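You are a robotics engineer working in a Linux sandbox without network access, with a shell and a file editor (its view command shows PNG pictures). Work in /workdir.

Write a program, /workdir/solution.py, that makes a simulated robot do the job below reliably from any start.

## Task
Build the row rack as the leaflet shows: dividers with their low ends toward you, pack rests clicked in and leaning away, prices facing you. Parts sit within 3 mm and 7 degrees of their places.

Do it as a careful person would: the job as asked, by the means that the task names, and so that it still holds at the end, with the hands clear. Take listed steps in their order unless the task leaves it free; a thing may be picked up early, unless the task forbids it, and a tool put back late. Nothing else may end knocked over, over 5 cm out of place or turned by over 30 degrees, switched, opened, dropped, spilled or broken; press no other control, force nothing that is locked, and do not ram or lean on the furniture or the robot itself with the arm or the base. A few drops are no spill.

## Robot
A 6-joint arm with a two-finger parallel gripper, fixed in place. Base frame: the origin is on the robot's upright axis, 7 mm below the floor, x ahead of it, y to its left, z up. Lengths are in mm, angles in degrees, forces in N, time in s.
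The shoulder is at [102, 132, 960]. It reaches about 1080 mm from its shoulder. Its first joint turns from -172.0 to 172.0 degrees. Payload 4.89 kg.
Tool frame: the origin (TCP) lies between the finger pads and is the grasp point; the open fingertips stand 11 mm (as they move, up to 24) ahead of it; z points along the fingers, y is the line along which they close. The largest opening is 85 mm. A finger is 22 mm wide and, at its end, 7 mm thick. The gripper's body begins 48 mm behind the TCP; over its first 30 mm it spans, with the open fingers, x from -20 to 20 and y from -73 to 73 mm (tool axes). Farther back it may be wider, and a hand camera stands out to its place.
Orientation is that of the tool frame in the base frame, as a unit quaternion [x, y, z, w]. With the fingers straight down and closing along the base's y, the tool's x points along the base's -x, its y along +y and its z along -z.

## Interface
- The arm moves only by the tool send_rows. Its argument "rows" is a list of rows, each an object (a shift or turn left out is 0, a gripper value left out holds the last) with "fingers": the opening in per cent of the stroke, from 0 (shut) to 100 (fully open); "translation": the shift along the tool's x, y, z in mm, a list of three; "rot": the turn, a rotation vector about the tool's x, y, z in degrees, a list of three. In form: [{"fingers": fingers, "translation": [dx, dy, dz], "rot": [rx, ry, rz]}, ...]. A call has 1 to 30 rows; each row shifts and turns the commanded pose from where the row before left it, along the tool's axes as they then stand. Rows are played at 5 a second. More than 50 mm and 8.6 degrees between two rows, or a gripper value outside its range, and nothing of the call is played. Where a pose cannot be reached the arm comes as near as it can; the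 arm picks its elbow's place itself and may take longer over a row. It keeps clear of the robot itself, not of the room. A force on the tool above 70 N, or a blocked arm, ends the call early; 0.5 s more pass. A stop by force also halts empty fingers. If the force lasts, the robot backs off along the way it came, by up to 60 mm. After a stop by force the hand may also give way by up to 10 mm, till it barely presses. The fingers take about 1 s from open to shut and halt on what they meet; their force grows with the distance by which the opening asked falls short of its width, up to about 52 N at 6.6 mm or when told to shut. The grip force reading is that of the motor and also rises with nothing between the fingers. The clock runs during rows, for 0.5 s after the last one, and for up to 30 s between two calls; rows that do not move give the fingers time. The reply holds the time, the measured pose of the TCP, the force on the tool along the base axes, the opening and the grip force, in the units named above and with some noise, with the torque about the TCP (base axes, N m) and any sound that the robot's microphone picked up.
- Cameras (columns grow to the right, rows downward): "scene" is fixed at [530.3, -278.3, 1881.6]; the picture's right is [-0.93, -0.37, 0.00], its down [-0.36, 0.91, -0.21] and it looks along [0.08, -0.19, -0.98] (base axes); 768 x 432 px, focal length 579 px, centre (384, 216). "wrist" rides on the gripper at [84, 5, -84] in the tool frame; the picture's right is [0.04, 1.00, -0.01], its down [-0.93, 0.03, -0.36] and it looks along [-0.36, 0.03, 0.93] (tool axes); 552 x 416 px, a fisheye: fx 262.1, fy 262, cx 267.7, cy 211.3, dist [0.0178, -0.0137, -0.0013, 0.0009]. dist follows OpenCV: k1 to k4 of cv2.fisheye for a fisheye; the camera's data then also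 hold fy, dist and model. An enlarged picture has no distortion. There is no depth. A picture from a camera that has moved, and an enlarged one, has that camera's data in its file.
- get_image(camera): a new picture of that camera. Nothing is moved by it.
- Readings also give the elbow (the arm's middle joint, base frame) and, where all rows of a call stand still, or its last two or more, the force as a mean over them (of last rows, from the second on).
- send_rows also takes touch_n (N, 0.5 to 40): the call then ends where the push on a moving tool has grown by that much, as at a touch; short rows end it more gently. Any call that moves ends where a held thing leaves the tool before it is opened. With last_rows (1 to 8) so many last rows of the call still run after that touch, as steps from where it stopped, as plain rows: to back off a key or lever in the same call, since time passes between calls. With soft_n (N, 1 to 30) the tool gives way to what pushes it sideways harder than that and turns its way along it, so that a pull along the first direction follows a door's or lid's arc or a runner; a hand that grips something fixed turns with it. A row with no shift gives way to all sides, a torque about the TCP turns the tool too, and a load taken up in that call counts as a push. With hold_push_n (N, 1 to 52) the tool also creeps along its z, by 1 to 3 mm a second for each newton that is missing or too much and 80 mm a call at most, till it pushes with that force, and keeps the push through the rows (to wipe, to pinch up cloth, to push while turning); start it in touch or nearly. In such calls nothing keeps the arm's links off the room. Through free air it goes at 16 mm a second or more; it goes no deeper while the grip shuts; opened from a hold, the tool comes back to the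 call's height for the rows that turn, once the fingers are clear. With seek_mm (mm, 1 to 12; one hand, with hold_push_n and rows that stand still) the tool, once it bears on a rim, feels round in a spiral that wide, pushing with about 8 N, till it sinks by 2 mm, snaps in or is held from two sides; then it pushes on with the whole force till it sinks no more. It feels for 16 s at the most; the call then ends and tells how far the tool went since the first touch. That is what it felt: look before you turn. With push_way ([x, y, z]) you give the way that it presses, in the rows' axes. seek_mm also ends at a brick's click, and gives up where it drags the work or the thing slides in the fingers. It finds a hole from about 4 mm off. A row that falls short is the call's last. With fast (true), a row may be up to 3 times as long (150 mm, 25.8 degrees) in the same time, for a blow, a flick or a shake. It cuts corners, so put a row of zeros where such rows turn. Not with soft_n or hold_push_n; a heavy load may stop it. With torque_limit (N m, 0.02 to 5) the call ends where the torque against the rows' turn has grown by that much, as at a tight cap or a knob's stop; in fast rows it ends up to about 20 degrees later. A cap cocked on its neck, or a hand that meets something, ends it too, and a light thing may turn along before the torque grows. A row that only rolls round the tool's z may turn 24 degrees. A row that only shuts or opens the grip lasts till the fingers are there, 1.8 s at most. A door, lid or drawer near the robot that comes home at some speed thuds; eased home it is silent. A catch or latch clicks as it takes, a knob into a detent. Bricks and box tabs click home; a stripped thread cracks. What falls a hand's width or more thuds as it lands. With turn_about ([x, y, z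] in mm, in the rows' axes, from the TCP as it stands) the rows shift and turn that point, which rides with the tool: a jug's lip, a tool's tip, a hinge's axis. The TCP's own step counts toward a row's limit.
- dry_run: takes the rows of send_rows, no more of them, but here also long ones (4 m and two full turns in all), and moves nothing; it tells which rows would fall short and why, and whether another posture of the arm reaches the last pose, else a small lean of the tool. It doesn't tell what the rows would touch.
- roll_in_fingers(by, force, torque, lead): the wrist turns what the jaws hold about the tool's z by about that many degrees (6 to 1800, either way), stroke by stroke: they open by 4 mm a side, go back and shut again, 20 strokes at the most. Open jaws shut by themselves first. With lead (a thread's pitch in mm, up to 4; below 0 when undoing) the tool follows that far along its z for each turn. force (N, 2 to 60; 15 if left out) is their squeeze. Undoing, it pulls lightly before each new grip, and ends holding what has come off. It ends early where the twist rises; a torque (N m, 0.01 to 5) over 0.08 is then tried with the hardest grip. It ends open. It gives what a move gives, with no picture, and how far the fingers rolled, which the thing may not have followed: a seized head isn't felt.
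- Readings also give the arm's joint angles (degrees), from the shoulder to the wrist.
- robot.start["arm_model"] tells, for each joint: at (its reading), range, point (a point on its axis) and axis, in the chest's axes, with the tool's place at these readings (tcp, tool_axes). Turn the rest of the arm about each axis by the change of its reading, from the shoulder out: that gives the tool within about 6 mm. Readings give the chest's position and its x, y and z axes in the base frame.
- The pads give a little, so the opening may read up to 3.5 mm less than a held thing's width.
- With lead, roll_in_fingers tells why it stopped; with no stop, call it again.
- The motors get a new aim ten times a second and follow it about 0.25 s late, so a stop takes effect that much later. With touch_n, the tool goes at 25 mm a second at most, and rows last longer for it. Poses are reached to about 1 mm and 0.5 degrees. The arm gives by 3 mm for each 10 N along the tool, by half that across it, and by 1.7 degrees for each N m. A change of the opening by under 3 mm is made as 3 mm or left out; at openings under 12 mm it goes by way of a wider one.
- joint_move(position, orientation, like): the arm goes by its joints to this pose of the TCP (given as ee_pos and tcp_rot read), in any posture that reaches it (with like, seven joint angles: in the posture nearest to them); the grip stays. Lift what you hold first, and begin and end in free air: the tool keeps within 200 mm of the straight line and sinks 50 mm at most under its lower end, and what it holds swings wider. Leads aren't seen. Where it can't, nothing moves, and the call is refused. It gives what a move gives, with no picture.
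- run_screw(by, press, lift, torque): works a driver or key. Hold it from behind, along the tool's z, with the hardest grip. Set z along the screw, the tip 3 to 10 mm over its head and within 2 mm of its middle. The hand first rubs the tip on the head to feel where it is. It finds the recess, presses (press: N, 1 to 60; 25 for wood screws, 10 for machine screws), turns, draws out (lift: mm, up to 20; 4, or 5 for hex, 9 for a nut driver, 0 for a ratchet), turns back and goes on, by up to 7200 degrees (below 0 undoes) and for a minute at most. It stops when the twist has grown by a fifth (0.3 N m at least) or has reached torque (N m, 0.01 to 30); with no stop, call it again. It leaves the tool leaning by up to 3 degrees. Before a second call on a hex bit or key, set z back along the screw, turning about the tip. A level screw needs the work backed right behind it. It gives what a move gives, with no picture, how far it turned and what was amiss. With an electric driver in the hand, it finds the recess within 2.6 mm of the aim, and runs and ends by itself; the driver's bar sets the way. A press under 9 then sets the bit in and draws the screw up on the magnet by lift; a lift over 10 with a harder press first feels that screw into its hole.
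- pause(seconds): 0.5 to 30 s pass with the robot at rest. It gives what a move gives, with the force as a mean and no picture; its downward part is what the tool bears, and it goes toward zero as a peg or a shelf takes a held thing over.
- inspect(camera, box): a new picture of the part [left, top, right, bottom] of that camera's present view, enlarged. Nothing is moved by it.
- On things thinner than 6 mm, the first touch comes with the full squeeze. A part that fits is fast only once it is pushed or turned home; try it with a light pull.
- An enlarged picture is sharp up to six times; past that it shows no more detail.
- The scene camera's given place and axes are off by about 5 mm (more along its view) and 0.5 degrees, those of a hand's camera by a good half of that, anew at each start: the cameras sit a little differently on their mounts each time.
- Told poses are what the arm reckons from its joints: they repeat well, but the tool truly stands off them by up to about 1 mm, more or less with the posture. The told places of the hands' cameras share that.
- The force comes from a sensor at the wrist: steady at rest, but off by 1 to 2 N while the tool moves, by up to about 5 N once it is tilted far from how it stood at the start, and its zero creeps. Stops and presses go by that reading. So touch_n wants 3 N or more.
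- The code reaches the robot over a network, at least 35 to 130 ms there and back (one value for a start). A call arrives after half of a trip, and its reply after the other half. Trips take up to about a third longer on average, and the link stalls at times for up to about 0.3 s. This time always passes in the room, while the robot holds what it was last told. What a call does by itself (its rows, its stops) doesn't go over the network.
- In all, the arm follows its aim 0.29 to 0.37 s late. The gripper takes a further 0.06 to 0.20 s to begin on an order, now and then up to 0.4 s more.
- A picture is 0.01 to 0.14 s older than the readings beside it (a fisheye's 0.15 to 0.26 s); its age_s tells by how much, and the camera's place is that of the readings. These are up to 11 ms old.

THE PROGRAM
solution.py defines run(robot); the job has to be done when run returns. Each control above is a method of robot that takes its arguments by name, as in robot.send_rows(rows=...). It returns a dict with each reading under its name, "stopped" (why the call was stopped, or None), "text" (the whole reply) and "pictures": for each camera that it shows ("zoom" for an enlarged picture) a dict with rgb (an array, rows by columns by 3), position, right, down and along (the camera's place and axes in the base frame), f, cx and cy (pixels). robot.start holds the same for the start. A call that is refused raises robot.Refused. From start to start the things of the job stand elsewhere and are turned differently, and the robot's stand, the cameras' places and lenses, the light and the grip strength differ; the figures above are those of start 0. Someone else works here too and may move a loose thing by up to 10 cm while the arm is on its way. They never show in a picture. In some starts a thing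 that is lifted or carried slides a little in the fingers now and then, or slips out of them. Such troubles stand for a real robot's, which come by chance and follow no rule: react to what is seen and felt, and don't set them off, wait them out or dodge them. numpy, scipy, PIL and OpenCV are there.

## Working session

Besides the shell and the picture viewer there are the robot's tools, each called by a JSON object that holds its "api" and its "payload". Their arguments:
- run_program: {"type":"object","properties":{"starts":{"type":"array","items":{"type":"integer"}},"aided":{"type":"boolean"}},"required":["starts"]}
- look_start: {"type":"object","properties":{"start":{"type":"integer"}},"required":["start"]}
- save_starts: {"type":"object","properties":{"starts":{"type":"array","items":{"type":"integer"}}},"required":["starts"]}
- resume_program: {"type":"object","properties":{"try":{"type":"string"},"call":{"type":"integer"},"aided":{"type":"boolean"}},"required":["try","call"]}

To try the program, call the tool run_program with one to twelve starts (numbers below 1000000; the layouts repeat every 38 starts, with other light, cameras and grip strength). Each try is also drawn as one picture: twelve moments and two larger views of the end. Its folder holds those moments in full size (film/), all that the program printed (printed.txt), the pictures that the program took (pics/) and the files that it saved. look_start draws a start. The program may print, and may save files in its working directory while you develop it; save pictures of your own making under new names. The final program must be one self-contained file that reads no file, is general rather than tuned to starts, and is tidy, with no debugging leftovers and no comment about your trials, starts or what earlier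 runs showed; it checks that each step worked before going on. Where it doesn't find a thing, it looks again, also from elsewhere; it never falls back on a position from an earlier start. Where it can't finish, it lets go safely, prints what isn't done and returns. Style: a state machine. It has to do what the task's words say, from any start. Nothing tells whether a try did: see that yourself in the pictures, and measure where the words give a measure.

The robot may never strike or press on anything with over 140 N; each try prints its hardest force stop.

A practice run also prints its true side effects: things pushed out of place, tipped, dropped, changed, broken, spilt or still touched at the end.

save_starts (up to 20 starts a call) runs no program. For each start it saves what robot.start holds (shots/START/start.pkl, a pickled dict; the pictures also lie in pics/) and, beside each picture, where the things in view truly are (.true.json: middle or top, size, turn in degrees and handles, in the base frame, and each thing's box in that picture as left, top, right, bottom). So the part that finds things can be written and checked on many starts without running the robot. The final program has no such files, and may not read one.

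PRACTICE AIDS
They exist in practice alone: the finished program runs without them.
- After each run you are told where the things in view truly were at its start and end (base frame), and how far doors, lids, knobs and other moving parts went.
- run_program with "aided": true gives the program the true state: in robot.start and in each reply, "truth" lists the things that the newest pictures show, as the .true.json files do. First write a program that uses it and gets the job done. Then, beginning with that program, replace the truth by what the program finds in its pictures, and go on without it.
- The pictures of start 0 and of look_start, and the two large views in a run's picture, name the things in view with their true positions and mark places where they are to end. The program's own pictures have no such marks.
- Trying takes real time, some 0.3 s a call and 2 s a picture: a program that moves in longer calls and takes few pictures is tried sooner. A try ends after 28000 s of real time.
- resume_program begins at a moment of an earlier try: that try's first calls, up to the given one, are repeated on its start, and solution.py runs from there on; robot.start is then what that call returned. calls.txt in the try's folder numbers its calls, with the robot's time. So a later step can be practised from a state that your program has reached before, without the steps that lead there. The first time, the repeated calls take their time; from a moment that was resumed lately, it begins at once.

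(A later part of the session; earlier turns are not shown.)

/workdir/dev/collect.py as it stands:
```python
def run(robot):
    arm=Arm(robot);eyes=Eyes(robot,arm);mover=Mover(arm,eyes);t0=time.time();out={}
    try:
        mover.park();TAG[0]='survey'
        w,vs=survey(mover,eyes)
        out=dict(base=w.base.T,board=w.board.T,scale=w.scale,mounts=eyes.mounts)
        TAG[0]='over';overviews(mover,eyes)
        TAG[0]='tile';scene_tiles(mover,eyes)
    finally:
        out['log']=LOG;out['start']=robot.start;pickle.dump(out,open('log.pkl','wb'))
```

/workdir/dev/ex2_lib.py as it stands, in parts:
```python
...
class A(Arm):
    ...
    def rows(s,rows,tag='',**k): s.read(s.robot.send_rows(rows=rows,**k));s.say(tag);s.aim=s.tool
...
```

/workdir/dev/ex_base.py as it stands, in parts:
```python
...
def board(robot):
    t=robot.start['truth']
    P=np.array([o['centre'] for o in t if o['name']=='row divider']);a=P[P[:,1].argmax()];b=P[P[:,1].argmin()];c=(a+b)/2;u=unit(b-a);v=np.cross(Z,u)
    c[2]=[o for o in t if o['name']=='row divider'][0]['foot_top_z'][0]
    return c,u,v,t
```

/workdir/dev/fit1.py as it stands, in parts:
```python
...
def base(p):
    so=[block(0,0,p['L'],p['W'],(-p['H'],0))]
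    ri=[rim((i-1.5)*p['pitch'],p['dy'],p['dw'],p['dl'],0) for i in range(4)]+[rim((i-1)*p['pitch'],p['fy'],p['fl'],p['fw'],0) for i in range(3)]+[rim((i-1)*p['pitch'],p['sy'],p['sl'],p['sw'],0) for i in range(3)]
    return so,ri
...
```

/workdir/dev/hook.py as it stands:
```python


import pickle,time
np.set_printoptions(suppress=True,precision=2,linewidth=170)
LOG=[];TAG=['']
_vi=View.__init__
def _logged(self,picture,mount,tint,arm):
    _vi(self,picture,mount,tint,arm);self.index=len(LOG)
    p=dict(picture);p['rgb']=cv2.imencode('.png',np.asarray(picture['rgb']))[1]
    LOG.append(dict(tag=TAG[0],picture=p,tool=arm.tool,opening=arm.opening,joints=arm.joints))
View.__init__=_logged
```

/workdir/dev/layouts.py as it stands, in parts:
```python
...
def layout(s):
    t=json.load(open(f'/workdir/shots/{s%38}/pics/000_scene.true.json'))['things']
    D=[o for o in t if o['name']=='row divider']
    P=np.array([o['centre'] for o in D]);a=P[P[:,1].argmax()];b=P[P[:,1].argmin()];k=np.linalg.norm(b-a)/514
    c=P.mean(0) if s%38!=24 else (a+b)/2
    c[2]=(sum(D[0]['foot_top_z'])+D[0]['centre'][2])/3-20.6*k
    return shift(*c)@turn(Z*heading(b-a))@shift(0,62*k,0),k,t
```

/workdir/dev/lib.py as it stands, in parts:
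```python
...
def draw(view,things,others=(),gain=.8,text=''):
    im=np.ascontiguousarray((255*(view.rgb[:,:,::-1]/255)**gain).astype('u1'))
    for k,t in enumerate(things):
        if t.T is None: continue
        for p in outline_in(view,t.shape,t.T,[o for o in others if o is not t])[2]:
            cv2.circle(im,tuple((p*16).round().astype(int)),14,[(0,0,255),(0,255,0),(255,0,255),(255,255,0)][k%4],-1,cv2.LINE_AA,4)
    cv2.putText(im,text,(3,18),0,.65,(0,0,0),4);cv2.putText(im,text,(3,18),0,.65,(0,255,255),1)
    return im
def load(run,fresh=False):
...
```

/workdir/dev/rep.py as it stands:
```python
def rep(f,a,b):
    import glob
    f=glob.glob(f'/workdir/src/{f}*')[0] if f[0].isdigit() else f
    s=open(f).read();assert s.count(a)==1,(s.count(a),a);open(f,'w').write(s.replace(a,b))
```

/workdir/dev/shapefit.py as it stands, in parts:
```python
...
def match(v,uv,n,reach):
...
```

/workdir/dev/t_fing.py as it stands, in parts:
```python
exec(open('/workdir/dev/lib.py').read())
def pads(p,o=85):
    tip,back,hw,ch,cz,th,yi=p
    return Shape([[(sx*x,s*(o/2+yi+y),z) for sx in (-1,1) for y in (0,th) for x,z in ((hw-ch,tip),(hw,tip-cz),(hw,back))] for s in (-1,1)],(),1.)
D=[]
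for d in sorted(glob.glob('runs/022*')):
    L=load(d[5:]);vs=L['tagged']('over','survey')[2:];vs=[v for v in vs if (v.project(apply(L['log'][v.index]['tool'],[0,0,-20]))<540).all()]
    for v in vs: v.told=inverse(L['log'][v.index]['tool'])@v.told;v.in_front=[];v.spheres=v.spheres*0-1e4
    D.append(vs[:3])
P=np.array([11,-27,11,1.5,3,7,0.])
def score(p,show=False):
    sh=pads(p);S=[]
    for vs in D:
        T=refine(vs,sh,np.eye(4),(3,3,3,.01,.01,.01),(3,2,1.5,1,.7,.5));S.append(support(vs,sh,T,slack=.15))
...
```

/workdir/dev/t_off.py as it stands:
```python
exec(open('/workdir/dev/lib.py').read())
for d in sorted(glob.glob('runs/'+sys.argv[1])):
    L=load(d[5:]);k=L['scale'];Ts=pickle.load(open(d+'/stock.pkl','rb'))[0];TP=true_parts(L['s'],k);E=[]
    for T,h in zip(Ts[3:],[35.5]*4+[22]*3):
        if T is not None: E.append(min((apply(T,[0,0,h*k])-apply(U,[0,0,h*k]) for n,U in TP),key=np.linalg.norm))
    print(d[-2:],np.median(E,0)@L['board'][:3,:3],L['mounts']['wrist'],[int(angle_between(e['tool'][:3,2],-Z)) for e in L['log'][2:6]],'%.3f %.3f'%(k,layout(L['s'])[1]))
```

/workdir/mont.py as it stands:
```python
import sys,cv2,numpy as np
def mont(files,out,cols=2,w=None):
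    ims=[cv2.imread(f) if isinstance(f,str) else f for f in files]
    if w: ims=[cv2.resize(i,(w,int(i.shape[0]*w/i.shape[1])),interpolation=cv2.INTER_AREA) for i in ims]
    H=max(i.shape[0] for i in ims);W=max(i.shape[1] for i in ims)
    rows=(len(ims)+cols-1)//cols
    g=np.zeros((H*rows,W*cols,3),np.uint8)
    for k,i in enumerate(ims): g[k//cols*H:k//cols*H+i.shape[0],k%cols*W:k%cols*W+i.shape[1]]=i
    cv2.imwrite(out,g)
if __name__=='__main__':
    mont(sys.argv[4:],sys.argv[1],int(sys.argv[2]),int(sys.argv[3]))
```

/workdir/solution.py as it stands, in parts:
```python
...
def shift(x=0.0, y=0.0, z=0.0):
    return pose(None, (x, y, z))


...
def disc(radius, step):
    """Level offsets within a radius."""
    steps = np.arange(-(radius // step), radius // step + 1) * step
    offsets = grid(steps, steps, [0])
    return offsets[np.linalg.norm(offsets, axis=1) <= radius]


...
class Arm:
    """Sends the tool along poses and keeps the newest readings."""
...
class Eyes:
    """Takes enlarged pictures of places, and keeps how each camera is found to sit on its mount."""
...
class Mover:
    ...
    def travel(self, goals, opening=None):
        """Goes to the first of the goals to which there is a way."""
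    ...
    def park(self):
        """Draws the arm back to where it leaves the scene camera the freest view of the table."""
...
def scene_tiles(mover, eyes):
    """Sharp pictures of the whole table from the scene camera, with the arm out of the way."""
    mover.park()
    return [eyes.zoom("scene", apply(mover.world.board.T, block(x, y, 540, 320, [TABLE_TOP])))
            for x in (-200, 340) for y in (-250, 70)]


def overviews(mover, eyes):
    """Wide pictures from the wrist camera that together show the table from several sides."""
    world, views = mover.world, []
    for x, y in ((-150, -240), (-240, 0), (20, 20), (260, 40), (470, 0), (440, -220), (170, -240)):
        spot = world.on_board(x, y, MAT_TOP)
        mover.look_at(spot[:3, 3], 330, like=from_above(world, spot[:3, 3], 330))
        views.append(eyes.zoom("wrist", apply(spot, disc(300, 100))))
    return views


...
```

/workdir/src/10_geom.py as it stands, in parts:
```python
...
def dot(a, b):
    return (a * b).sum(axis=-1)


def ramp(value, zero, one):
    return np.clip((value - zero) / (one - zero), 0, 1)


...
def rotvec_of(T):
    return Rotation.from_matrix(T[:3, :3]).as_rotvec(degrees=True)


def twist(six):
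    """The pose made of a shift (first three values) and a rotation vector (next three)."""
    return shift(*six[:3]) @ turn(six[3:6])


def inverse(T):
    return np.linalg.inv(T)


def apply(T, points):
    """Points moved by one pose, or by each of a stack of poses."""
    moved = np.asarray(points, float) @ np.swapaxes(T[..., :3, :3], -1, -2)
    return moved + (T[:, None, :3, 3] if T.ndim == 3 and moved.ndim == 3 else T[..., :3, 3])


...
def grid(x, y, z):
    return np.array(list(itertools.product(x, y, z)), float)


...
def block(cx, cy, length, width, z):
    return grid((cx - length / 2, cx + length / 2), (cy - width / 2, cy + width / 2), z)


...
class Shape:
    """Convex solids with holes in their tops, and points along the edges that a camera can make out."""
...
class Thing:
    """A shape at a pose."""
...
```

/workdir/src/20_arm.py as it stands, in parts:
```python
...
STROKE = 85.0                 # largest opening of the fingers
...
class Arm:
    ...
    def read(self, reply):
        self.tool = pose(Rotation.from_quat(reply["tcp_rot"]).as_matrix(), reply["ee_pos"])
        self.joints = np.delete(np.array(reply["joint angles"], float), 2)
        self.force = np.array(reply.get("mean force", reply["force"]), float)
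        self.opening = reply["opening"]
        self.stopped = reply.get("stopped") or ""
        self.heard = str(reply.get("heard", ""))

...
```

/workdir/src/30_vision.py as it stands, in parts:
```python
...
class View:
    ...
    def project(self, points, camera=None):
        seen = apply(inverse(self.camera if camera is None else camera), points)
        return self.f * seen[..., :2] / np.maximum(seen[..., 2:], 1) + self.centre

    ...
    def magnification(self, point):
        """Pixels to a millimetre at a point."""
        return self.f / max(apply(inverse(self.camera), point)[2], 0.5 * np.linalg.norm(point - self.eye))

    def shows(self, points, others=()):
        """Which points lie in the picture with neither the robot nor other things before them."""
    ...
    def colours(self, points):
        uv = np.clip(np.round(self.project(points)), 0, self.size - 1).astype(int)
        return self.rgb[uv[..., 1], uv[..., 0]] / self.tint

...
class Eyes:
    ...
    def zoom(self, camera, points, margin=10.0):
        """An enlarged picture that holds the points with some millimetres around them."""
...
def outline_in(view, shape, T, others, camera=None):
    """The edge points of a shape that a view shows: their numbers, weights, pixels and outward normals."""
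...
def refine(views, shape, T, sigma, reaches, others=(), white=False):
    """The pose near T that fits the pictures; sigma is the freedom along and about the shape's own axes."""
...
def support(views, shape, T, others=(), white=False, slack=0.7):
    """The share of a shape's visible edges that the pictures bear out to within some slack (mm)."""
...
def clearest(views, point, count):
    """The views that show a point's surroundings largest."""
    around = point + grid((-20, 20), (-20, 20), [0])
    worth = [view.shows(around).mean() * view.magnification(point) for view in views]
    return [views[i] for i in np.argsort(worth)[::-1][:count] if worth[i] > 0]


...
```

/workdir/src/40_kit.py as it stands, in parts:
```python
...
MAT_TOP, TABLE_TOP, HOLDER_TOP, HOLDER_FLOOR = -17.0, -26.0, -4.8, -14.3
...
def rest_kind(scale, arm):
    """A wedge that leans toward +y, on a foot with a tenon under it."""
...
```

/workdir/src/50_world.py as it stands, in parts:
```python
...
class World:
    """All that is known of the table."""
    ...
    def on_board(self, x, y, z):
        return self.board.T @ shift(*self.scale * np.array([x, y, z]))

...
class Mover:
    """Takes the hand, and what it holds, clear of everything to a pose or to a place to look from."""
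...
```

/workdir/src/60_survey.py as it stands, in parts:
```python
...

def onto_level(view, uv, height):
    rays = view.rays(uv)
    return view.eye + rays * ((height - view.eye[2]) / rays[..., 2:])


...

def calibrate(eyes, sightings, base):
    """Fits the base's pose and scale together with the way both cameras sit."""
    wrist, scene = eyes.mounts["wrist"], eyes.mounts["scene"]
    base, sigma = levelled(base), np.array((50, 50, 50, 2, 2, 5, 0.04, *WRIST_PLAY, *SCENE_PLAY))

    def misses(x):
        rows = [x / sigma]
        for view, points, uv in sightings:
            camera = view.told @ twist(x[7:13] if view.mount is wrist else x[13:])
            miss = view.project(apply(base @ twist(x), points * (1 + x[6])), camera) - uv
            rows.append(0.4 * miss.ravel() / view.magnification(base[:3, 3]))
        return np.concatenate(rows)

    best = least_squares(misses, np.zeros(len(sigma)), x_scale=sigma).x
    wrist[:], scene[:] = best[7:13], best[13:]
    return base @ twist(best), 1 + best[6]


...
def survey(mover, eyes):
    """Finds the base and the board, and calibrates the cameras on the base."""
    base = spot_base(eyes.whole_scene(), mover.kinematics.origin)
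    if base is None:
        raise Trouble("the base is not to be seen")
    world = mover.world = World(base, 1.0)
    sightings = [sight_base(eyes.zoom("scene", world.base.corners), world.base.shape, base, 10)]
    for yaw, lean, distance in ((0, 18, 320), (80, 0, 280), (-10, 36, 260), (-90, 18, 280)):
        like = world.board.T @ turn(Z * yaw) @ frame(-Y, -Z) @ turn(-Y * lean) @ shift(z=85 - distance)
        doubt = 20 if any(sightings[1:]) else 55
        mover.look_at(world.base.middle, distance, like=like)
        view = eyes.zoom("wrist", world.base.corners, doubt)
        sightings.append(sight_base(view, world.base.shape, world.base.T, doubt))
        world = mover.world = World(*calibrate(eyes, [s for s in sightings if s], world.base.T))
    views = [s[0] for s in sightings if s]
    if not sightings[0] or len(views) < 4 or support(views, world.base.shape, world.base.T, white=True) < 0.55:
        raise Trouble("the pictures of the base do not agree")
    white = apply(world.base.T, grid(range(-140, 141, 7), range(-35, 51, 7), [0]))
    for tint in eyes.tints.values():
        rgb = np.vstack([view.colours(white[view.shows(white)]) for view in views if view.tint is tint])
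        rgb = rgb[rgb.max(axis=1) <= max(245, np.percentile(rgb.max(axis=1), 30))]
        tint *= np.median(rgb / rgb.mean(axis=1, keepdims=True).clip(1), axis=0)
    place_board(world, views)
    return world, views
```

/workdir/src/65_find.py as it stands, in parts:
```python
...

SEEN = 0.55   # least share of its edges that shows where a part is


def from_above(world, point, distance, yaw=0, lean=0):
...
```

View /workdir/start0/pics/000_scene.png

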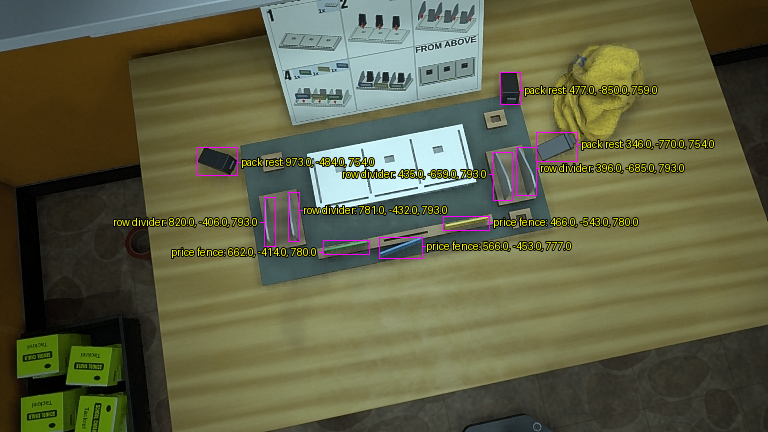

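```bash
cd /workdir && cat dev/truth.py dev/layouts.py && python - <<'E'
exec(open('dev/rep.py').read())
rep('60','''def calibrate(eyes, sightings, base):
    """Fits the base's pose and scale together with the way both cameras sit."""''','''def sight_pads(view):
    """The edge points of the open fingers' pads and their pixels in a wrist picture; None without a match."""
    tool, view.in_front, view.spheres = view.in_front[0].T, [], np.zeros((0, 3))
    seen = refine([view], OPEN_PADS, tool, (3, 3, 3, 0.01, 0.01, 0.01), (4, 3, 2, 1.5, 1, 0.7, 0.5))
    if support([view], OPEN_PADS, seen, slack=0.3) < 0.6:
        return None
    chosen, _, uv, _ = outline_in(view, OPEN_PADS, seen, ())
    return view, apply(tool, OPEN_PADS.points[chosen]), uv


def calibrate(eyes, sightings, pads, base):
    """Fits the base's pose and scale together with the way both cameras sit."""''')
rep('60','''        for view, points, uv in sightings:
            camera = view.told @ twist(x[7:13] if view.mount is wrist else x[13:])
            miss = view.project(apply(base @ twist(x), points * (1 + x[6])), camera) - uv
            rows.append(0.4 * miss.ravel() / view.magnification(base[:3, 3]))
''','''        placed = [(view, apply(base @ twist(x), points * (1 + x[6])), uv) for view, points, uv in filter(None, sightings)]
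        for view, points, uv in (*placed, *filter(None, pads)):
            camera = view.told @ twist(x[7:13] if view.mount is wrist else x[13:])
            rows.append(0.4 * (view.project(points, camera) - uv).ravel() / view.magnification(points.mean(axis=0)))
''')
rep('60','''    for yaw, lean, distance in ((0, 18, 320)''','''    pads = []
    for yaw, lean, distance in ((0, 18, 320)''')
rep('60','''        world = mover.world = World(*calibrate(eyes, [s for s in sightings if s], world.base.T))''','''        pads.append(sight_pads(eyes.zoom("wrist", apply(mover.arm.tool, OPEN_PADS.corners), 6)))
        world = mover.world = World(*calibrate(eyes, sightings, pads, world.base.T))''')
rep('60','''

def onto_level''','''OPEN_PADS = Shape([[(across * x, side * (STROKE / 2 + y), z) for across in (-1, 1) for y in (0, 6.75)
                    for x, z in ((9.25, 10), (10.75, 1.25), (10.75, -26.5))] for side in (-1, 1)], spacing=2.0)


def onto_level''')
open('dev/t_cal.py','w').write('''exec(open('/workdir/dev/lib.py').read())
for d in sorted(glob.glob('runs/'+sys.argv[1])):
    L=load(d[5:],True);vs=L['tagged']('survey');ov=L['tagged']('over')
    ov=[v for v in ov if (v.project(apply(L['log'][v.index]['tool'],OPEN_PADS.corners))[:,0].ptp() if 0 else 1) and (v.project(apply(L['log'][v.index]['tool'],[0,0,-20]))<540).all()]
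    it=iter(vs[:2]+[x for p in zip(vs[2:6],(ov*4)) for x in (p[0],L['view'](p[1].index))]);eyes=L['eyes'];eyes.whole_scene=lambda:next(it);eyes.zoom=lambda *a:next(it)
    m=Mover(L['arm'],eyes);m.look_at=lambda *a,**k:None;m.park=lambda:None;t0=time.time()
    _sp=globals().get('_sp') or sight_pads;got=[]
    def sight_pads(v): r=_sp(v);got.append(r);return r
    w,views=survey(m,eyes);TB,k,t=layout(L['s'])
    print(d[-2:],'k %.4f %.4f'%(w.scale,k),(inverse(TB)@w.base.T)[:3,3],rotvec_of(inverse(TB)@w.base.T),'old',(inverse(TB)@L['base'])[:3,3],eyes.mounts['wrist'],np.array([np.abs(g[0].project(g[1])-g[2]).mean() if g else -1 for g in got]))
    L2=pickle.load(open(d+'/log.pkl','rb'));L2.update(base=w.base.T,board=w.board.T,scale=w.scale,mounts=eyes.mounts,tints=eyes.tints)
    if len(sys.argv)>2: pickle.dump(L2,open(d+'/log.pkl','wb'))
''')
E
python dev/t_cal.py '022*'
```

```text
def true_parts(s,k=None):
    """[(kind name, T)] from the saved truth"""
    TB,k0,t=layout(s);k=k or k0;out=[]
    seen={}
    for f in glob.glob(f'/workdir/shots/{s%38}/pics/*.true.json')+glob.glob(f'/workdir/shots/{38000+s%38}/pics/*.true.json'):
        for o in json.load(open(f))['things']:
            if 'centre' in o: seen[(o['name'],tuple(np.round(np.array(o['centre'])/6)))]=o
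    for o in seen.values():
        T=true_pose(o,k)
        if T is not None and not any(np.linalg.norm(T[:3,3]-U[:3,3])<10 for _,U in out): out.append((o['name'].split()[1],T))
    return out
def true_pose(o,k):
    h={'pack rest':39.2,'row divider':35.5,'price fence':22}.get(o['name'])
    if h: return shift(*o['centre'])@turn(Z*o['yaw'])@turn(X*o['tilt'])@shift(z=-h*k)
exec(open('/workdir/src/10_geom.py').read())
import json,pickle
def layout(s):
    t=json.load(open(f'/workdir/shots/{s%38}/pics/000_scene.true.json'))['things']
    D=[o for o in t if o['name']=='row divider']
    P=np.array([o['centre'] for o in D]);a=P[P[:,1].argmax()];b=P[P[:,1].argmin()];k=np.linalg.norm(b-a)/514
    c=P.mean(0) if s%38!=24 else (a+b)/2
    c[2]=(sum(D[0]['foot_top_z'])+D[0]['centre'][2])/3-20.6*k
    return shift(*c)@turn(Z*heading(b-a))@shift(0,62*k,0),k,t
02 k 0.9673 0.9705 [ 0.46 -0.2  -1.64] [-0.1  -0.06 -0.15] old [ 0.46 -0.2  -1.65] [ 2.21  2.09 -4.57  0.37 -0.38  0.13] [0.76 0.18 0.25 0.33]
07 k 1.0160 1.0162 [-1.71 -1.22 -0.35] [-0.03 -0.06  0.23] old [-1.74 -1.2  -0.22] [ 2.39 -0.08 -3.97  0.07  0.1   0.27] [0.45 0.62 0.49 0.31]
09 k 1.0337 1.0340 [-0.06 -0.86 -2.11] [-0.18 -0.11  0.17] old [ 0.02 -0.84 -2.75] [ 1.3  -1.82  2.1  -0.04  0.18 -0.05] [0.41 0.4  0.5  0.36]
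11 k 1.0008 1.0044 [ 0.03 -1.83 11.18] [ 4.07 -3.04 -0.06] old [ 0.03 -1.84 11.33] [-0.34 -2.66 -6.1   0.04  0.09 -0.18] [0.24 0.23 0.29 0.12]
12 k 1.0322 1.0366 [ 1.24  1.6  -0.06] [ 0.11 -0.05 -0.2 ] old [ 1.59  1.64 -2.63] [-1.05  1.18 -0.03  0.27  0.07  0.17] [0.41 0.3  0.52 0.56]
17 k 1.0324 1.0375 [-0.83 -0.52  0.  ] [ 0.08  0.1  -0.05] old [-0.84 -0.5   0.13] [ 0.47 -1.95 -0.62 -0.06 -0.08  0.06] [0.7  0.17 0.28 0.43]
23 k 0.9828 0.9860 [ 0.15 -0.23 -1.22] [-0.08 -0.01 -0.16] old [ 0.15 -0.22 -1.17] [-3.98  3.31  2.79  0.34  0.02  0.06] [-1.   -1.    0.63  0.39]
30 k 1.0331 1.0359 [-0.37 -0.39 -0.26] [-0.13 -0.09  0.45] old [-0.37 -0.38 -0.36] [ 0.12  1.44  4.69  0.14  0.07 -0.12] [0.44 0.57 0.22 0.31]
```

```bash
cd /workdir && python dev/t_cal.py '022*' save >/dev/null && (python dev/t_stock.py '022_start3800*' > /tmp/a.txt & python dev/t_stock.py '022_start380[123]*' > /tmp/b.txt; wait); cat /tmp/a.txt /tmp/b.txt | grep -v leaflet; python dev/t_off.py '022*'
```

```text
[0.61 0.79 0.79 0.63 0.43 0.38 0.35]
    p0.79(4.7,178) p0.78(1.6,2) p0.64(5.2,178) d0.95(0.7,1) d0.89(1.2,1) d0.87(1.3,1) d0.86(0.5,0) f0.90(0.7,1)7.1 f0.96(0.5,1)6.5 f0.93(1.4,1)4.3 0.3 0.4 29.2
[0.76 0.85 0.8  0.25 0.3  0.37 0.27]
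    p0.85(1.7,5) p0.80(2.8,1) p0.75(2.7,7) d0.87(1.1,1) d0.92(1.1,1) d0.77(1.4,1) d0.88(2.7,3) f0.89(0.6,1)2.0 f0.87(1.7,1)2.7 NONE(0.32) 0.4 0.4 28.8
[0.66 0.74 0.67 0.45 0.43 0.45 0.46]
    p0.74(2.8,2) p0.67(1.6,2) p0.66(1.2,3) d0.92(2.2,1) d0.88(1.8,1) d0.89(1.2,1) d0.83(0.9,1) f0.93(1.5,0)3.9 f0.91(1.0,0)3.7 f0.87(1.3,0)2.1 0.4 0.5 22.3
[0.74 0.8  0.79 0.43 0.28 0.31 0.14]
    p0.80(1.4,2) p0.79(2.2,1) p0.74(1.5,2) d0.91(1.3,1) d0.93(0.8,1) d0.87(1.3,1) d0.93(1.6,1) f0.94(1.2,1)7.3 f0.95(1.3,0)6.0 f0.94(1.0,1)5.6 0.4 0.4 34.0
[0.77 0.81 0.77 0.31 0.34 0.28 0.53]
    p0.80(2.0,2) p0.78(1.5,2) p0.77(3.8,5) d0.91(2.7,1) d0.89(2.3,0) d0.85(2.1,0) d0.85(1.9,1) f0.94(1.7,1)2.9 f0.90(1.5,1)3.4 f0.93(2.1,1)0.0 0.4 0.4 24.3
[0.82 0.77 0.77 0.35 0.74 0.24 0.29]
    p0.82(1.1,2) p0.77(1.9,1) p0.77(1.1,17) d0.86(2.4,2) d0.85(1.9,1) d0.90(1.6,0) d0.76(3.5,0) f0.89(0.9,0)3.3 f0.92(0.4,1)5.5 f0.95(1.0,1)5.3 0.4 0.5 28.3
[0.75 0.78 0.83 0.34 0.55 0.43 0.5 ]
    p0.83(1.4,3) p0.77(0.8,2) p0.75(2.6,2) d0.91(2.4,1) d0.88(1.0,1) d0.86(1.0,1) d0.75(1.1,2) f0.94(0.9,0)6.0 f0.95(1.0,1)4.9 f0.91(0.5,0)4.1 0.3 0.4 20.8
[0.8  0.74 0.77 0.68 0.38 0.33 0.27]
    p0.80(1.8,3) p0.78(1.8,2) p0.77(272.7,173) d0.93(2.1,1) d0.94(1.8,0) d0.94(1.4,0) d0.93(0.5,2) f0.87(1.4,0)4.5 f0.83(1.7,1)4.8 f0.75(0.9,0)4.2 0.3 0.5 27.6
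02 [ 0.16  0.35 -0.25] [ 2.21  2.09 -4.57  0.37 -0.38  0.13] [18, 0, 36, 17] 0.967 0.970
07 [-0.01  0.4   0.87] [ 2.39 -0.08 -3.97  0.07  0.1   0.27] [17, 0, 35, 17] 1.016 1.016
09 [-0.02 -1.16 -0.32] [ 1.3  -1.82  2.1  -0.04  0.18 -0.05] [17, 0, 35, 17] 1.034 1.034
11 [ 0.53 -0.37  1.05] [-0.34 -2.66 -6.1   0.04  0.09 -0.18] [18, 0, 35, 18] 1.001 1.004
12 [ 0.75  1.63 -0.32] [-1.05  1.18 -0.03  0.27  0.07  0.17] [18, 0, 17, 17] 1.032 1.037
17 [-0.83 -0.03  0.36] [ 0.47 -1.95 -0.62 -0.06 -0.08  0.06] [18, 0, 35, 18] 1.032 1.038
23 [-0.08  0.11 -0.9 ] [-3.98  3.31  2.79  0.34  0.02  0.06] [18, 0, 35, 18] 0.983 0.986
30 [ 0.61 -0.57  0.63] [ 0.12  1.44  4.69  0.14  0.07 -0.12] [17, 0, 36, 18] 1.033 1.036
```

```bash
cd /workdir && cat > dev/t_crop.py <<'E'
exec(open('/workdir/dev/lib.py').read())
ims=[]
for run in sys.argv[1:]:
    d=glob.glob('runs/'+run)[0];L=load(d[5:]);k=L['scale'];Ts=pickle.load(open(d+'/stock.pkl','rb'))[0];R=rest_kind(k,L['arm']);vs=L['tagged']('survey','over','tile')[2:]
    for T in Ts[:3]:
        t=Thing(R.shape,T)
        for v in clearest(vs,t.middle,2):
            c=v.project(t.middle);r=60*v.magnification(t.middle);im=draw(v,[],gain=.6);M=np.array([[120/r,0,120-120/r*c[0]],[0,120/r,120-120/r*c[1]]]);im=cv2.warpAffine(im,M,(240,240),flags=cv2.INTER_CUBIC)
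            for p in outline_in(v,t.shape,t.T,())[2]: cv2.circle(im,tuple((M@[*p,1]).round().astype(int)),0,(0,0,255),-1)
            ims.append(im)
mont(ims,'/tmp/m.png',6)
E
python dev/t_crop.py 022_start38002 022_start38030
```

```text
(no output)
```

View /tmp/m.png

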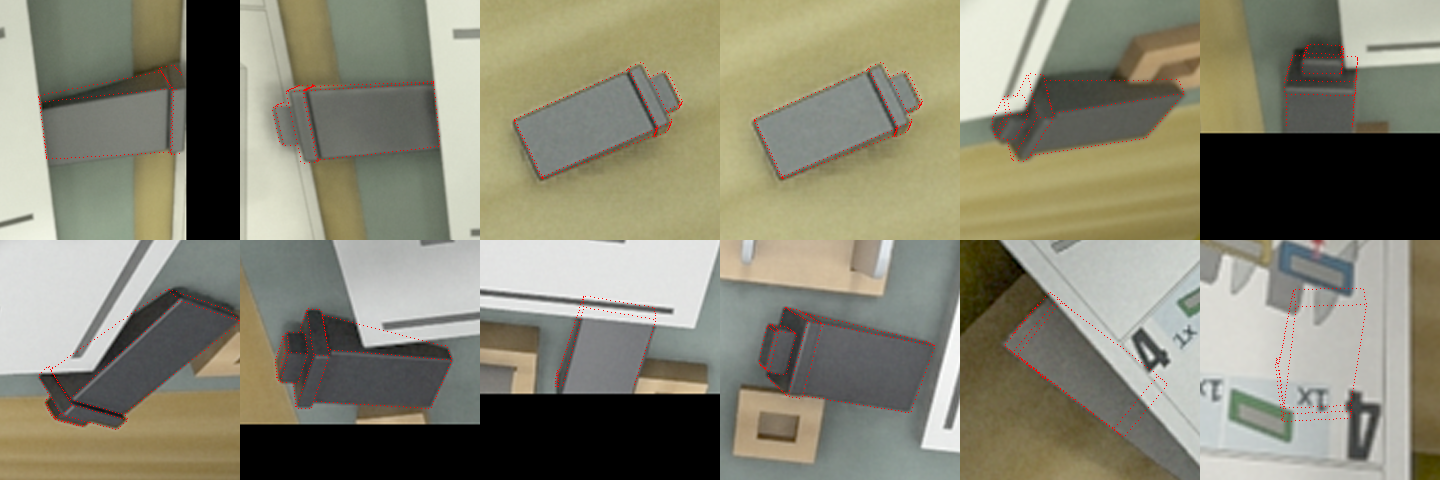

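```bash
cd /workdir && python - <<'E'
exec(open('dev/rep.py').read())
rep('65','''    """Wide pictures from the wrist camera that together show the table from several sides."""
    world, views = mover.world, []
''','''    """Wide wrist pictures that together show the table from several sides, in threes from a little apart."""
    world, triples = mover.world, []
''')
rep('65','''        views.append(eyes.zoom("wrist", apply(spot, disc(300, 100))))
    return views
''','''        here, around = mover.arm.aim, apply(spot, disc(300, 100))
        triples.append([eyes.zoom("wrist", around)])
        for aside in BASELINE * spot[:3, :2].T:
            mover.travel([shift(*aside) @ here, shift(*-aside) @ here])
            triples[-1].append(eyes.zoom("wrist", around))
    return triples
''')
rep('65','''SEEN = 0.55   # least share of its edges that shows where a part is
''','''SEEN = 0.55       # least share of its edges that shows where a part is
BASELINE = 35.0   # between pictures that are compared for heights
''')
open('dev/collect.py','w').write('''def run(robot):
    arm=Arm(robot);eyes=Eyes(robot,arm);mover=Mover(arm,eyes);t0=time.time();out={}
    global sight_pads
    sp=sight_pads
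    def sight_pads(v):
        LOG[v.index]['tag']='pad';r=sp(v);print('pad',r is not None);return r
    try:
        mover.park();TAG[0]='survey'
        w,vs=survey(mover,eyes)
        out=dict(base=w.base.T,board=w.board.T,scale=w.scale,mounts=eyes.mounts,tints=eyes.tints)
        TAG[0]='over';tr=overviews(mover,eyes)
        for t in tr:
            for v in t[1:]: LOG[v.index]['tag']='side'
        TAG[0]='tile';scene_tiles(mover,eyes)
    finally:
        out['log']=LOG;out['start']=robot.start;pickle.dump(out,open('log.pkl','wb'))
''')
E
cat src/*.py dev/hook.py dev/collect.py > solution.py; rm -rf runs/00* runs/01[0-5]* runs/019* runs/020* runs/021*; df -h /workdir | tail -1
```

```text
/dev/vda        252G  1.9G   80G   3% /
```

{"api": "run_program", "payload": {"starts": [38000,38002,38009,38011,38019,38023,38030,38035]}}

```text
start 38000: the program ran to its end; ended at 72 s after 62 calls; force stops 0; side effects: none; picture: runs/023_start38000/film.png
truly, at the start (base frame, mm): row divider middle [820.0, -406.0, 793.0], turned 123.0 degrees; row divider middle [781.0, -432.0, 793.0], turned 123.0 degrees; row divider middle [435.0, -659.0, 793.0], turned 123.0 degrees; row divider middle [396.0, -685.0, 793.0], turned 123.0 degrees; price fence middle [566.0, -453.0, 777.0], turned 43.0 degrees; price fence middle [466.0, -543.0, 780.0], turned 33.0 degrees; price fence middle [662.0, -414.0, 780.0], turned 33.0 degrees; pack rest middle [973.0, -484.0, 754.0], turned 90.0 degrees; pack rest middle [477.0, -850.0, 759.0], turned 20.0 degrees; pack rest middle [346.0, -770.0, 754.0], turned 134.0 degrees; yellow t-shirt middle [309.0, -913.0, 784.0], its own corners (two of the hem, then the upper outer ends) [[271.0, -838.0,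 748.0], [336.0, -904.0, 748.0], [233.0, -982.0, 748.0], [339.0, -824.0, 748.0]], the middle of its top edge [300.0, -1024.0, 754.0], 17% lying open
truly, at the end (base frame, mm): row divider middle [820.0, -406.0, 793.0], turned 123.0 degrees; row divider middle [781.0, -432.0, 793.0], turned 123.0 degrees; row divider middle [435.0, -659.0, 793.0], turned 123.0 degrees; row divider middle [396.0, -685.0, 793.0], turned 123.0 degrees; price fence middle [566.0, -453.0, 777.0], turned 43.0 degrees; price fence middle [466.0, -543.0, 780.0], turned 33.0 degrees; price fence middle [662.0, -414.0, 780.0], turned 33.0 degrees; pack rest middle [973.0, -484.0, 754.0], turned 90.0 degrees; pack rest middle [477.0, -850.0, 759.0], turned 20.0 degrees; pack rest middle [346.0, -770.0, 754.0], turned 134.0 degrees
pad True
pad True
pad True
pad True

start 38002: the program ran to its end; ended at 73 s after 62 calls; force stops 0; side effects: none; picture: runs/023_start38002/film.png
truly, at the start (base frame, mm): row divider middle [922.0, -135.0, 786.0], turned 133.0 degrees; row divider middle [888.0, -166.0, 786.0], turned 133.0 degrees; row divider middle [591.0, -444.0, 786.0], turned 133.0 degrees; row divider middle [557.0, -475.0, 786.0], turned 133.0 degrees; price fence middle [617.0, -330.0, 770.0], turned -137.0 degrees; price fence middle [677.0, -235.0, 770.0], turned -140.0 degrees; price fence middle [760.0, -158.0, 770.0], turned 45.0 degrees; pack rest middle [968.0, -277.0, 762.0], turned 127.0 degrees; pack rest middle [843.0, -431.0, 754.0], turned -137.0 degrees; pack rest middle [339.0, -527.0, 747.0], turned 132.0 degrees; glue shelf middle [367.0, -216.0, 751.0], turned -152.0 degrees; row rack parts board middle [758.0, -325.0, 753.0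], turned -137.0 degrees
truly, at the end (base frame, mm): row divider middle [922.0, -135.0, 786.0], turned 133.0 degrees; row divider middle [888.0, -166.0, 786.0], turned 133.0 degrees; row divider middle [591.0, -444.0, 786.0], turned 133.0 degrees; row divider middle [557.0, -475.0, 786.0], turned 133.0 degrees; price fence middle [617.0, -330.0, 770.0], turned -137.0 degrees; price fence middle [677.0, -235.0, 770.0], turned -140.0 degrees; price fence middle [760.0, -158.0, 770.0], turned 45.0 degrees; pack rest middle [968.0, -277.0, 762.0], turned 127.0 degrees; pack rest middle [843.0, -431.0, 754.0], turned -137.0 degrees; pack rest middle [339.0, -527.0, 747.0], turned 132.0 degrees; glue shelf middle [367.0, -216.0, 751.0], turned -152.0 degrees; thumb nut middle [500.0, -534.0, 747.0], turned 174.0 degrees
pad True
pad True
pad True
pad True

start 38009: the program ran to its end; ended at 69 s after 62 calls; force stops 0; side effects: none; picture: runs/023_start38009/film.png
truly, at the start (base frame, mm): row divider middle [920.0, -329.0, 792.0], turned 122.0 degrees; row divider middle [878.0, -355.0, 792.0], turned 122.0 degrees; row divider middle [509.0, -582.0, 792.0], turned 122.0 degrees; row divider middle [467.0, -607.0, 792.0], turned 122.0 degrees; price fence middle [650.0, -397.0, 777.0], turned 32.0 degrees; price fence middle [545.0, -461.0, 777.0], turned 32.0 degrees; price fence middle [755.0, -332.0, 777.0], turned 32.0 degrees; pack rest middle [959.0, -499.0, 759.0], turned 92.0 degrees; pack rest middle [510.0, -759.0, 757.0], turned -81.0 degrees; pack rest middle [203.0, -734.0, 750.0], turned -50.0 degrees; stand pillar middle [519.0, -223.0, 752.0], turned -136.0 degrees; glue shelf middle [290.0, -530.0, 752.0],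 turned 116.0 degrees; row rack parts board middle [709.0, -493.0, 756.0], turned -148.0 degrees; row rack base middle [727.0, -523.0, 761.0], turned -148.0 degrees
truly, at the end (base frame, mm): row divider middle [920.0, -329.0, 792.0], turned 122.0 degrees; row divider middle [878.0, -355.0, 792.0], turned 122.0 degrees; row divider middle [509.0, -582.0, 792.0], turned 122.0 degrees; row divider middle [467.0, -607.0, 792.0], turned 122.0 degrees; price fence middle [650.0, -397.0, 777.0], turned 32.0 degrees; price fence middle [545.0, -461.0, 777.0], turned 32.0 degrees; price fence middle [755.0, -332.0, 777.0], turned 32.0 degrees; pack rest middle [959.0, -499.0, 759.0], turned 92.0 degrees; pack rest middle [510.0, -759.0, 757.0], turned -81.0 degrees; pack rest middle [203.0, -734.0, 750.0], turned -50.0 degrees; glue shelf middle [290.0, -530.0, 752.0], turned 116.0 degrees; stand pillar middle [519.0, -223.0, 752.0], turned -136.0 degrees
pad True
pad True
pad True
pad True

start 38011: the program ran to its end; ended at 71 s after 62 calls; force stops 0; side effects: none; picture: runs/023_start38011/film.png
truly, at the start (base frame, mm): row divider middle [800.0, -312.0, 783.0], turned -44.0 degrees; row divider middle [767.0, -346.0, 783.0], turned -44.0 degrees; row divider middle [474.0, -648.0, 783.0], turned -44.0 degrees; row divider middle [440.0, -682.0, 783.0], turned -44.0 degrees; price fence middle [562.0, -440.0, 769.0], turned -134.0 degrees; price fence middle [478.0, -525.0, 769.0], turned -134.0 degrees; price fence middle [645.0, -355.0, 769.0], turned -134.0 degrees; pack rest middle [967.0, -380.0, 742.0], turned 56.0 degrees; pack rest middle [540.0, -816.0, 750.0], turned -44.0 degrees; pack rest middle [322.0, -674.0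, 742.0], turned 2.0 degrees
truly, at the end (base frame, mm): row divider middle [800.0, -312.0, 783.0], turned -44.0 degrees; row divider middle [767.0, -346.0, 783.0], turned -44.0 degrees; row divider middle [474.0, -648.0, 783.0], turned -44.0 degrees; row divider middle [440.0, -682.0, 783.0], turned -44.0 degrees; price fence middle [562.0, -440.0, 769.0], turned -134.0 degrees; price fence middle [478.0, -525.0, 769.0], turned -134.0 degrees; price fence middle [645.0, -355.0, 769.0], turned -134.0 degrees; pack rest middle [967.0, -380.0, 742.0], turned 56.0 degrees; pack rest middle [540.0, -816.0, 750.0], turned -44.0 degrees; pack rest middle [322.0, -674.0, 742.0], turned 2.0 degrees; stand pillar middle [485.0, -612.0, 753.0], turned -117.0 degrees
pad True
pad True
pad True
pad True

start 38019: the program ran to its end; ended at 70 s after 62 calls; force stops 0; side effects: none; picture: runs/023_start38019/film.png
truly, at the start (base frame, mm): row divider middle [653.0, 301.0, 789.0], turned 180.0 degrees; row divider middle [653.0, 254.0, 789.0], turned 180.0 degrees; row divider middle [652.0, -160.0, 789.0], turned 180.0 degrees; row divider middle [652.0, -207.0, 789.0], turned 180.0 degrees; price fence middle [573.0, 47.0, 775.0], turned 90.0 degrees; price fence middle [555.0, -69.0, 772.0], turned 90.0 degrees; price fence middle [555.0, 166.0, 772.0], turned 92.0 degrees; pack rest middle [813.0, 289.0, 757.0], turned -167.0 degrees; pack rest middle [850.0, -244.0, 749.0], turned 9.0 degrees; pack rest middle [464.0, -227.0, 749.0], turned -76.0 degrees; row rack parts board middle [681.0, 47.0, 754.0], turned -90.0 degrees; row rack base middle [714.0, 47.0, 759.0], turned -90.0 degrees
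truly, at the end (base frame, mm): row divider middle [653.0, 301.0, 789.0], turned 180.0 degrees; row divider middle [653.0, 254.0, 789.0], turned 180.0 degrees; row divider middle [652.0, -160.0, 789.0], turned 180.0 degrees; row divider middle [652.0, -207.0, 789.0], turned 180.0 degrees; price fence middle [573.0, 47.0, 775.0], turned 90.0 degrees; price fence middle [555.0, -69.0, 772.0], turned 90.0 degrees; price fence middle [555.0, 166.0, 772.0], turned 92.0 degrees; pack rest middle [813.0, 289.0, 757.0], turned -167.0 degrees; pack rest middle [850.0, -244.0, 749.0], turned 9.0 degrees; pack rest middle [464.0, -227.0, 749.0], turned -76.0 degrees; stand pillar middle [435.0, -272.0, 751.0], turned -129.0 degrees; glue stick middle [526.0, -333.0, 754.0], turned 63.0 degrees; row rack parts board middle [681.0, 47.0, 754.0], turned -90.0 degrees; row rack base middle [714.0, 47.0, 759.0], turned -90.0 degrees
pad True
pad True
pad True
pad True

start 38023: the program ran to its end; ended at 71 s after 62 calls; force stops 0; side effects: none; picture: runs/023_start38023/film.png
truly, at the start (base frame, mm): row divider middle [745.0, 429.0, 795.0], turned 169.0 degrees; row divider middle [736.0, 383.0, 795.0], turned 169.0 degrees; row divider middle [660.0, -23.0, 795.0], turned 169.0 degrees; row divider middle [651.0, -69.0, 795.0], turned 169.0 degrees; price fence middle [585.0, 88.0, 779.0], turned 78.0 degrees; price fence middle [598.0, 183.0, 779.0], turned 71.0 degrees; price fence middle [641.0, 310.0, 781.0], turned 79.0 degrees; pack rest middle [900.0, 427.0, 764.0], turned 56.0 degrees; pack rest middle [816.0, -254.0, 755.0], turned 22.0 degrees; pack rest middle [418.0, -242.0, 771.0], turned 49.0 degrees; row rack parts board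 middle [726.0, 175.0, 761.0], turned -101.0 degrees; row rack base middle [758.0, 169.0, 765.0], turned -101.0 degrees; row rack leaflet middle [971.0, 51.0, 882.0], turned -101.0 degrees
truly, at the end (base frame, mm): row divider middle [745.0, 429.0, 795.0], turned 169.0 degrees; row divider middle [736.0, 383.0, 795.0], turned 169.0 degrees; row divider middle [660.0, -23.0, 795.0], turned 169.0 degrees; row divider middle [651.0, -69.0, 795.0], turned 169.0 degrees; price fence middle [585.0, 88.0, 779.0], turned 78.0 degrees; price fence middle [598.0, 183.0, 779.0], turned 71.0 degrees; price fence middle [641.0, 310.0, 781.0], turned 79.0 degrees; pack rest middle [900.0, 427.0, 764.0], turned 56.0 degrees; pack rest middle [816.0, -254.0, 755.0], turned 22.0 degrees; pack rest middle [418.0, -242.0, 771.0], turned 49.0 degrees; stand plinth middle [472.0, -286.0, 806.0], turned 58.0 degrees; glue shelf middle [393.0, 267.0, 759.0], turned 160.0 degrees; glue stick middle [598.0, -414.0, 760.0], turned 66.0 degrees
pad False
pad False
pad True
pad True

start 38030: the program ran to its end; ended at 74 s after 62 calls; force stops 0; side effects: none; picture: runs/023_start38030/film.png
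truly, at the start (base frame, mm): row divider middle [659.0, 468.0, 785.0], turned -2.0 degrees; row divider middle [657.0, 419.0, 785.0], turned -2.0 degrees; row divider middle [639.0, -15.0, 785.0], turned -2.0 degrees; row divider middle [637.0, -64.0, 785.0], turned -2.0 degrees; price fence middle [565.0, 206.0, 771.0], turned -92.0 degrees; price fence middle [560.0, 83.0, 771.0], turned -92.0 degrees; price fence middle [569.0, 329.0, 771.0], turned -92.0 degrees; pack rest middle [791.0, 381.0, 752.0], turned -122.0 degrees; pack rest middle [731.0, -16.0, 752.0], turned 171.0 degrees; pack rest middle [533.0, -107.0, 749.0], turned 77.0 degrees; stand pillar middle [581.0, 36.0, 754.0], turned -176.0 degrees; row rack parts board middle [678.0, 201.0, 749.0], turned -92.0 degrees; row rack base middle [712.0, 200.0, 754.0], turned -92.0 degrees; thumb nut middle [603.0, -137.0, 744.0], turned -49.0 degrees; row rack leaflet middle [945.0, 36.0, 865.0], turned -91.0 degrees
truly, at the end (base frame, mm): row divider middle [659.0, 468.0, 785.0], turned -2.0 degrees; row divider middle [657.0, 419.0, 785.0], turned -2.0 degrees; row divider middle [639.0, -15.0, 785.0], turned -2.0 degrees; row divider middle [637.0, -64.0, 785.0], turned -2.0 degrees; price fence middle [565.0, 206.0, 771.0], turned -92.0 degrees; price fence middle [560.0, 83.0, 771.0], turned -92.0 degrees; price fence middle [569.0, 329.0, 771.0], turned -92.0 degrees; pack rest middle [791.0, 381.0, 752.0], turned -122.0 degrees; pack rest middle [731.0, -16.0, 752.0], turned 171.0 degrees; pack rest middle [533.0, -107.0, 749.0], turned 77.0 degrees; stand pillar middle [581.0, 36.0, 754.0], turned -176.0 degrees; thumb nut middle [603.0, -137.0, 744.0], turned -49.0 degrees; row rack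 parts board middle [678.0, 201.0, 749.0], turned -92.0 degrees; row rack base middle [712.0, 200.0, 754.0], turned -92.0 degrees; stand plinth middle [483.0, -373.0, 797.0], turned 39.0 degrees
pad False
pad True
pad True
pad True

start 38035: the program ran to its end; ended at 73 s after 62 calls; force stops 0; side effects: none; picture: runs/023_start38035/film.png
truly, at the start (base frame, mm): row divider middle [693.0, 374.0, 786.0], turned -180.0 degrees; row divider middle [693.0, 327.0, 786.0], turned -180.0 degrees; row divider middle [694.0, -83.0, 786.0], turned -180.0 degrees; row divider middle [694.0, -129.0, 786.0], turned -180.0 degrees; price fence middle [614.0, 122.0, 772.0], turned 90.0 degrees; price fence middle [614.0, 239.0, 772.0], turned -90.0 degrees; price fence middle [614.0, 6.0, 772.0], turned -90.0 degrees; pack rest middle [797.0, 421.0, 752.0], turned -172.0 degrees; pack rest middle [845.0, -179.0, 751.0], turned -1.0 degrees; pack rest middle [650.0, -198.0, 746.0], turned 88.0 degrees; glue shelf middle [389.0, -184.0, 750.0], turned -46.0 degrees; yellow t-shirt middle [837.0, -329.0, 776.0], its own corners (two of the hem, then the upper outer ends) [[752.0, -320.0, 741.0], [844.0, -302.0, 741.0], [853.0, -431.0, 741.0], [781.0, -257.0, 741.0]], the middle of its top edge [925.0, -398.0, 746.0], 17% lying open
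truly, at the end (base frame, mm): row divider middle [693.0, 374.0, 786.0], turned -180.0 degrees; row divider middle [693.0, 327.0, 786.0], turned -180.0 degrees; row divider middle [694.0, -83.0, 786.0], turned -180.0 degrees; row divider middle [694.0, -129.0, 786.0], turned -180.0 degrees; price fence middle [614.0, 122.0, 772.0], turned 90.0 degrees; price fence middle [614.0, 239.0, 772.0], turned -90.0 degrees; price fence middle [614.0, 6.0, 772.0], turned -90.0 degrees; pack rest middle [797.0, 421.0, 752.0], turned -172.0 degrees; pack rest middle [845.0, -179.0, 751.0], turned -1.0 degrees; pack rest middle [650.0, -198.0, 746.0], turned 88.0 degrees; glue shelf middle [389.0, -184.0, 750.0], turned -46.0 degrees; row rack parts board middle [721.0, 122.0, 752.0], turned -90.0 degrees; row rack base middle [754.0, 122.0, 756.0], turned -90.0 degrees
pad True
pad True
pad True
pad True
```

```bash
cd /workdir && cat > src/66_clutter.py <<'E'


def relief(world, first, *others):
    """Points over the table, at the heights at which a picture's detail agrees with pictures from a little apart."""
    heights = world.on_board(0, 0, TABLE_TOP)[2, 3] + np.arange(-12, 170, 3)
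    detail, *beside = (cv2.GaussianBlur(v.tone, (0, 0), 0.8) - cv2.GaussianBlur(v.tone, (0, 0), 2.5) for v in (first, *others))
    square, size = np.float32(first.centre + block(0, 0, 100, 100, [0])[:, :2]), tuple(first.size.tolist())
    costs = np.zeros((len(heights), *size[::-1]), np.float32)
    for cost, height in zip(costs, heights):
        for view, image in zip(others, beside):
            warp = cv2.getPerspectiveTransform(np.float32(view.project(onto_level(first, square, height))), square)
            cost += cv2.transform(np.square(cv2.warpPerspective(image, warp, size) - detail), np.ones((1, 3)))
        cv2.GaussianBlur(cost, (0, 0), 1.5, cost)
    best, least = costs.argmin(axis=0), costs.min(axis=0)
    costs[np.abs(np.arange(len(heights))[:, None, None] - best) < 5] = np.inf
    sure = (least < 0.25 * cv2.GaussianBlur(dot(detail, detail), (0, 0), 1.5)) & (costs.min(axis=0) > 2.5 * least + 0.02)
    points = onto_level(first, np.argwhere(sure)[:, ::-1], heights[best[sure], None])
    return points[first.shows(points)]
E
cat > dev/t_relief.py <<'E'
exec(open('/workdir/dev/lib.py').read())
ims=[]
for d in sorted(glob.glob('runs/'+sys.argv[1])):
    L=load(d[5:]);w=World(L['base'],L['scale']);w.board.T=L['board'];vs=L['tagged']('over','side');t0=time.time()
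    tr=[vs[i:i+3] for i in range(0,len(vs),3)]
    P=[relief(w,*t) for t in tr];pickle.dump(P,open(d+'/relief.pkl','wb'));print(time.time()-t0,[len(p) for p in P])
    p=apply(inverse(w.board.T),np.vstack(P));p=p[np.argsort(p[:,2])];im=np.zeros((520,860,3),'u1')
    u=((p[:,0]+540)/1.5).astype(int);v=((320-p[:,1])/1.5).astype(int);m=(u>=0)&(u<860)&(v>=0)&(v<520)
    im[v[m],u[m]]=cv2.applyColorMap(np.uint8(255*ramp(p[m,2],-32,100)**.7)[:,None],cv2.COLORMAP_TURBO)[:,0]
    g=apply(w.board.T,grid(np.arange(860)*1.5-540,320-np.arange(520)*1.5,[-20]));sc=L['tagged']('survey')[0]
    ims+=[im,np.uint8(255*(sc.colours(g).reshape(860,520,3).transpose(1,0,2)[:,:,::-1].clip(0,255)/255)**.7)]
mont(ims,'/tmp/m.png',2)
E
python dev/t_relief.py '023_start380[03]0'
```

```text
4.117669582366943 [19504, 29936, 64245, 38433, 18458, 19549, 19889]
3.9849610328674316 [15723, 26840, 56914, 48701, 26665, 27571, 28374]
```

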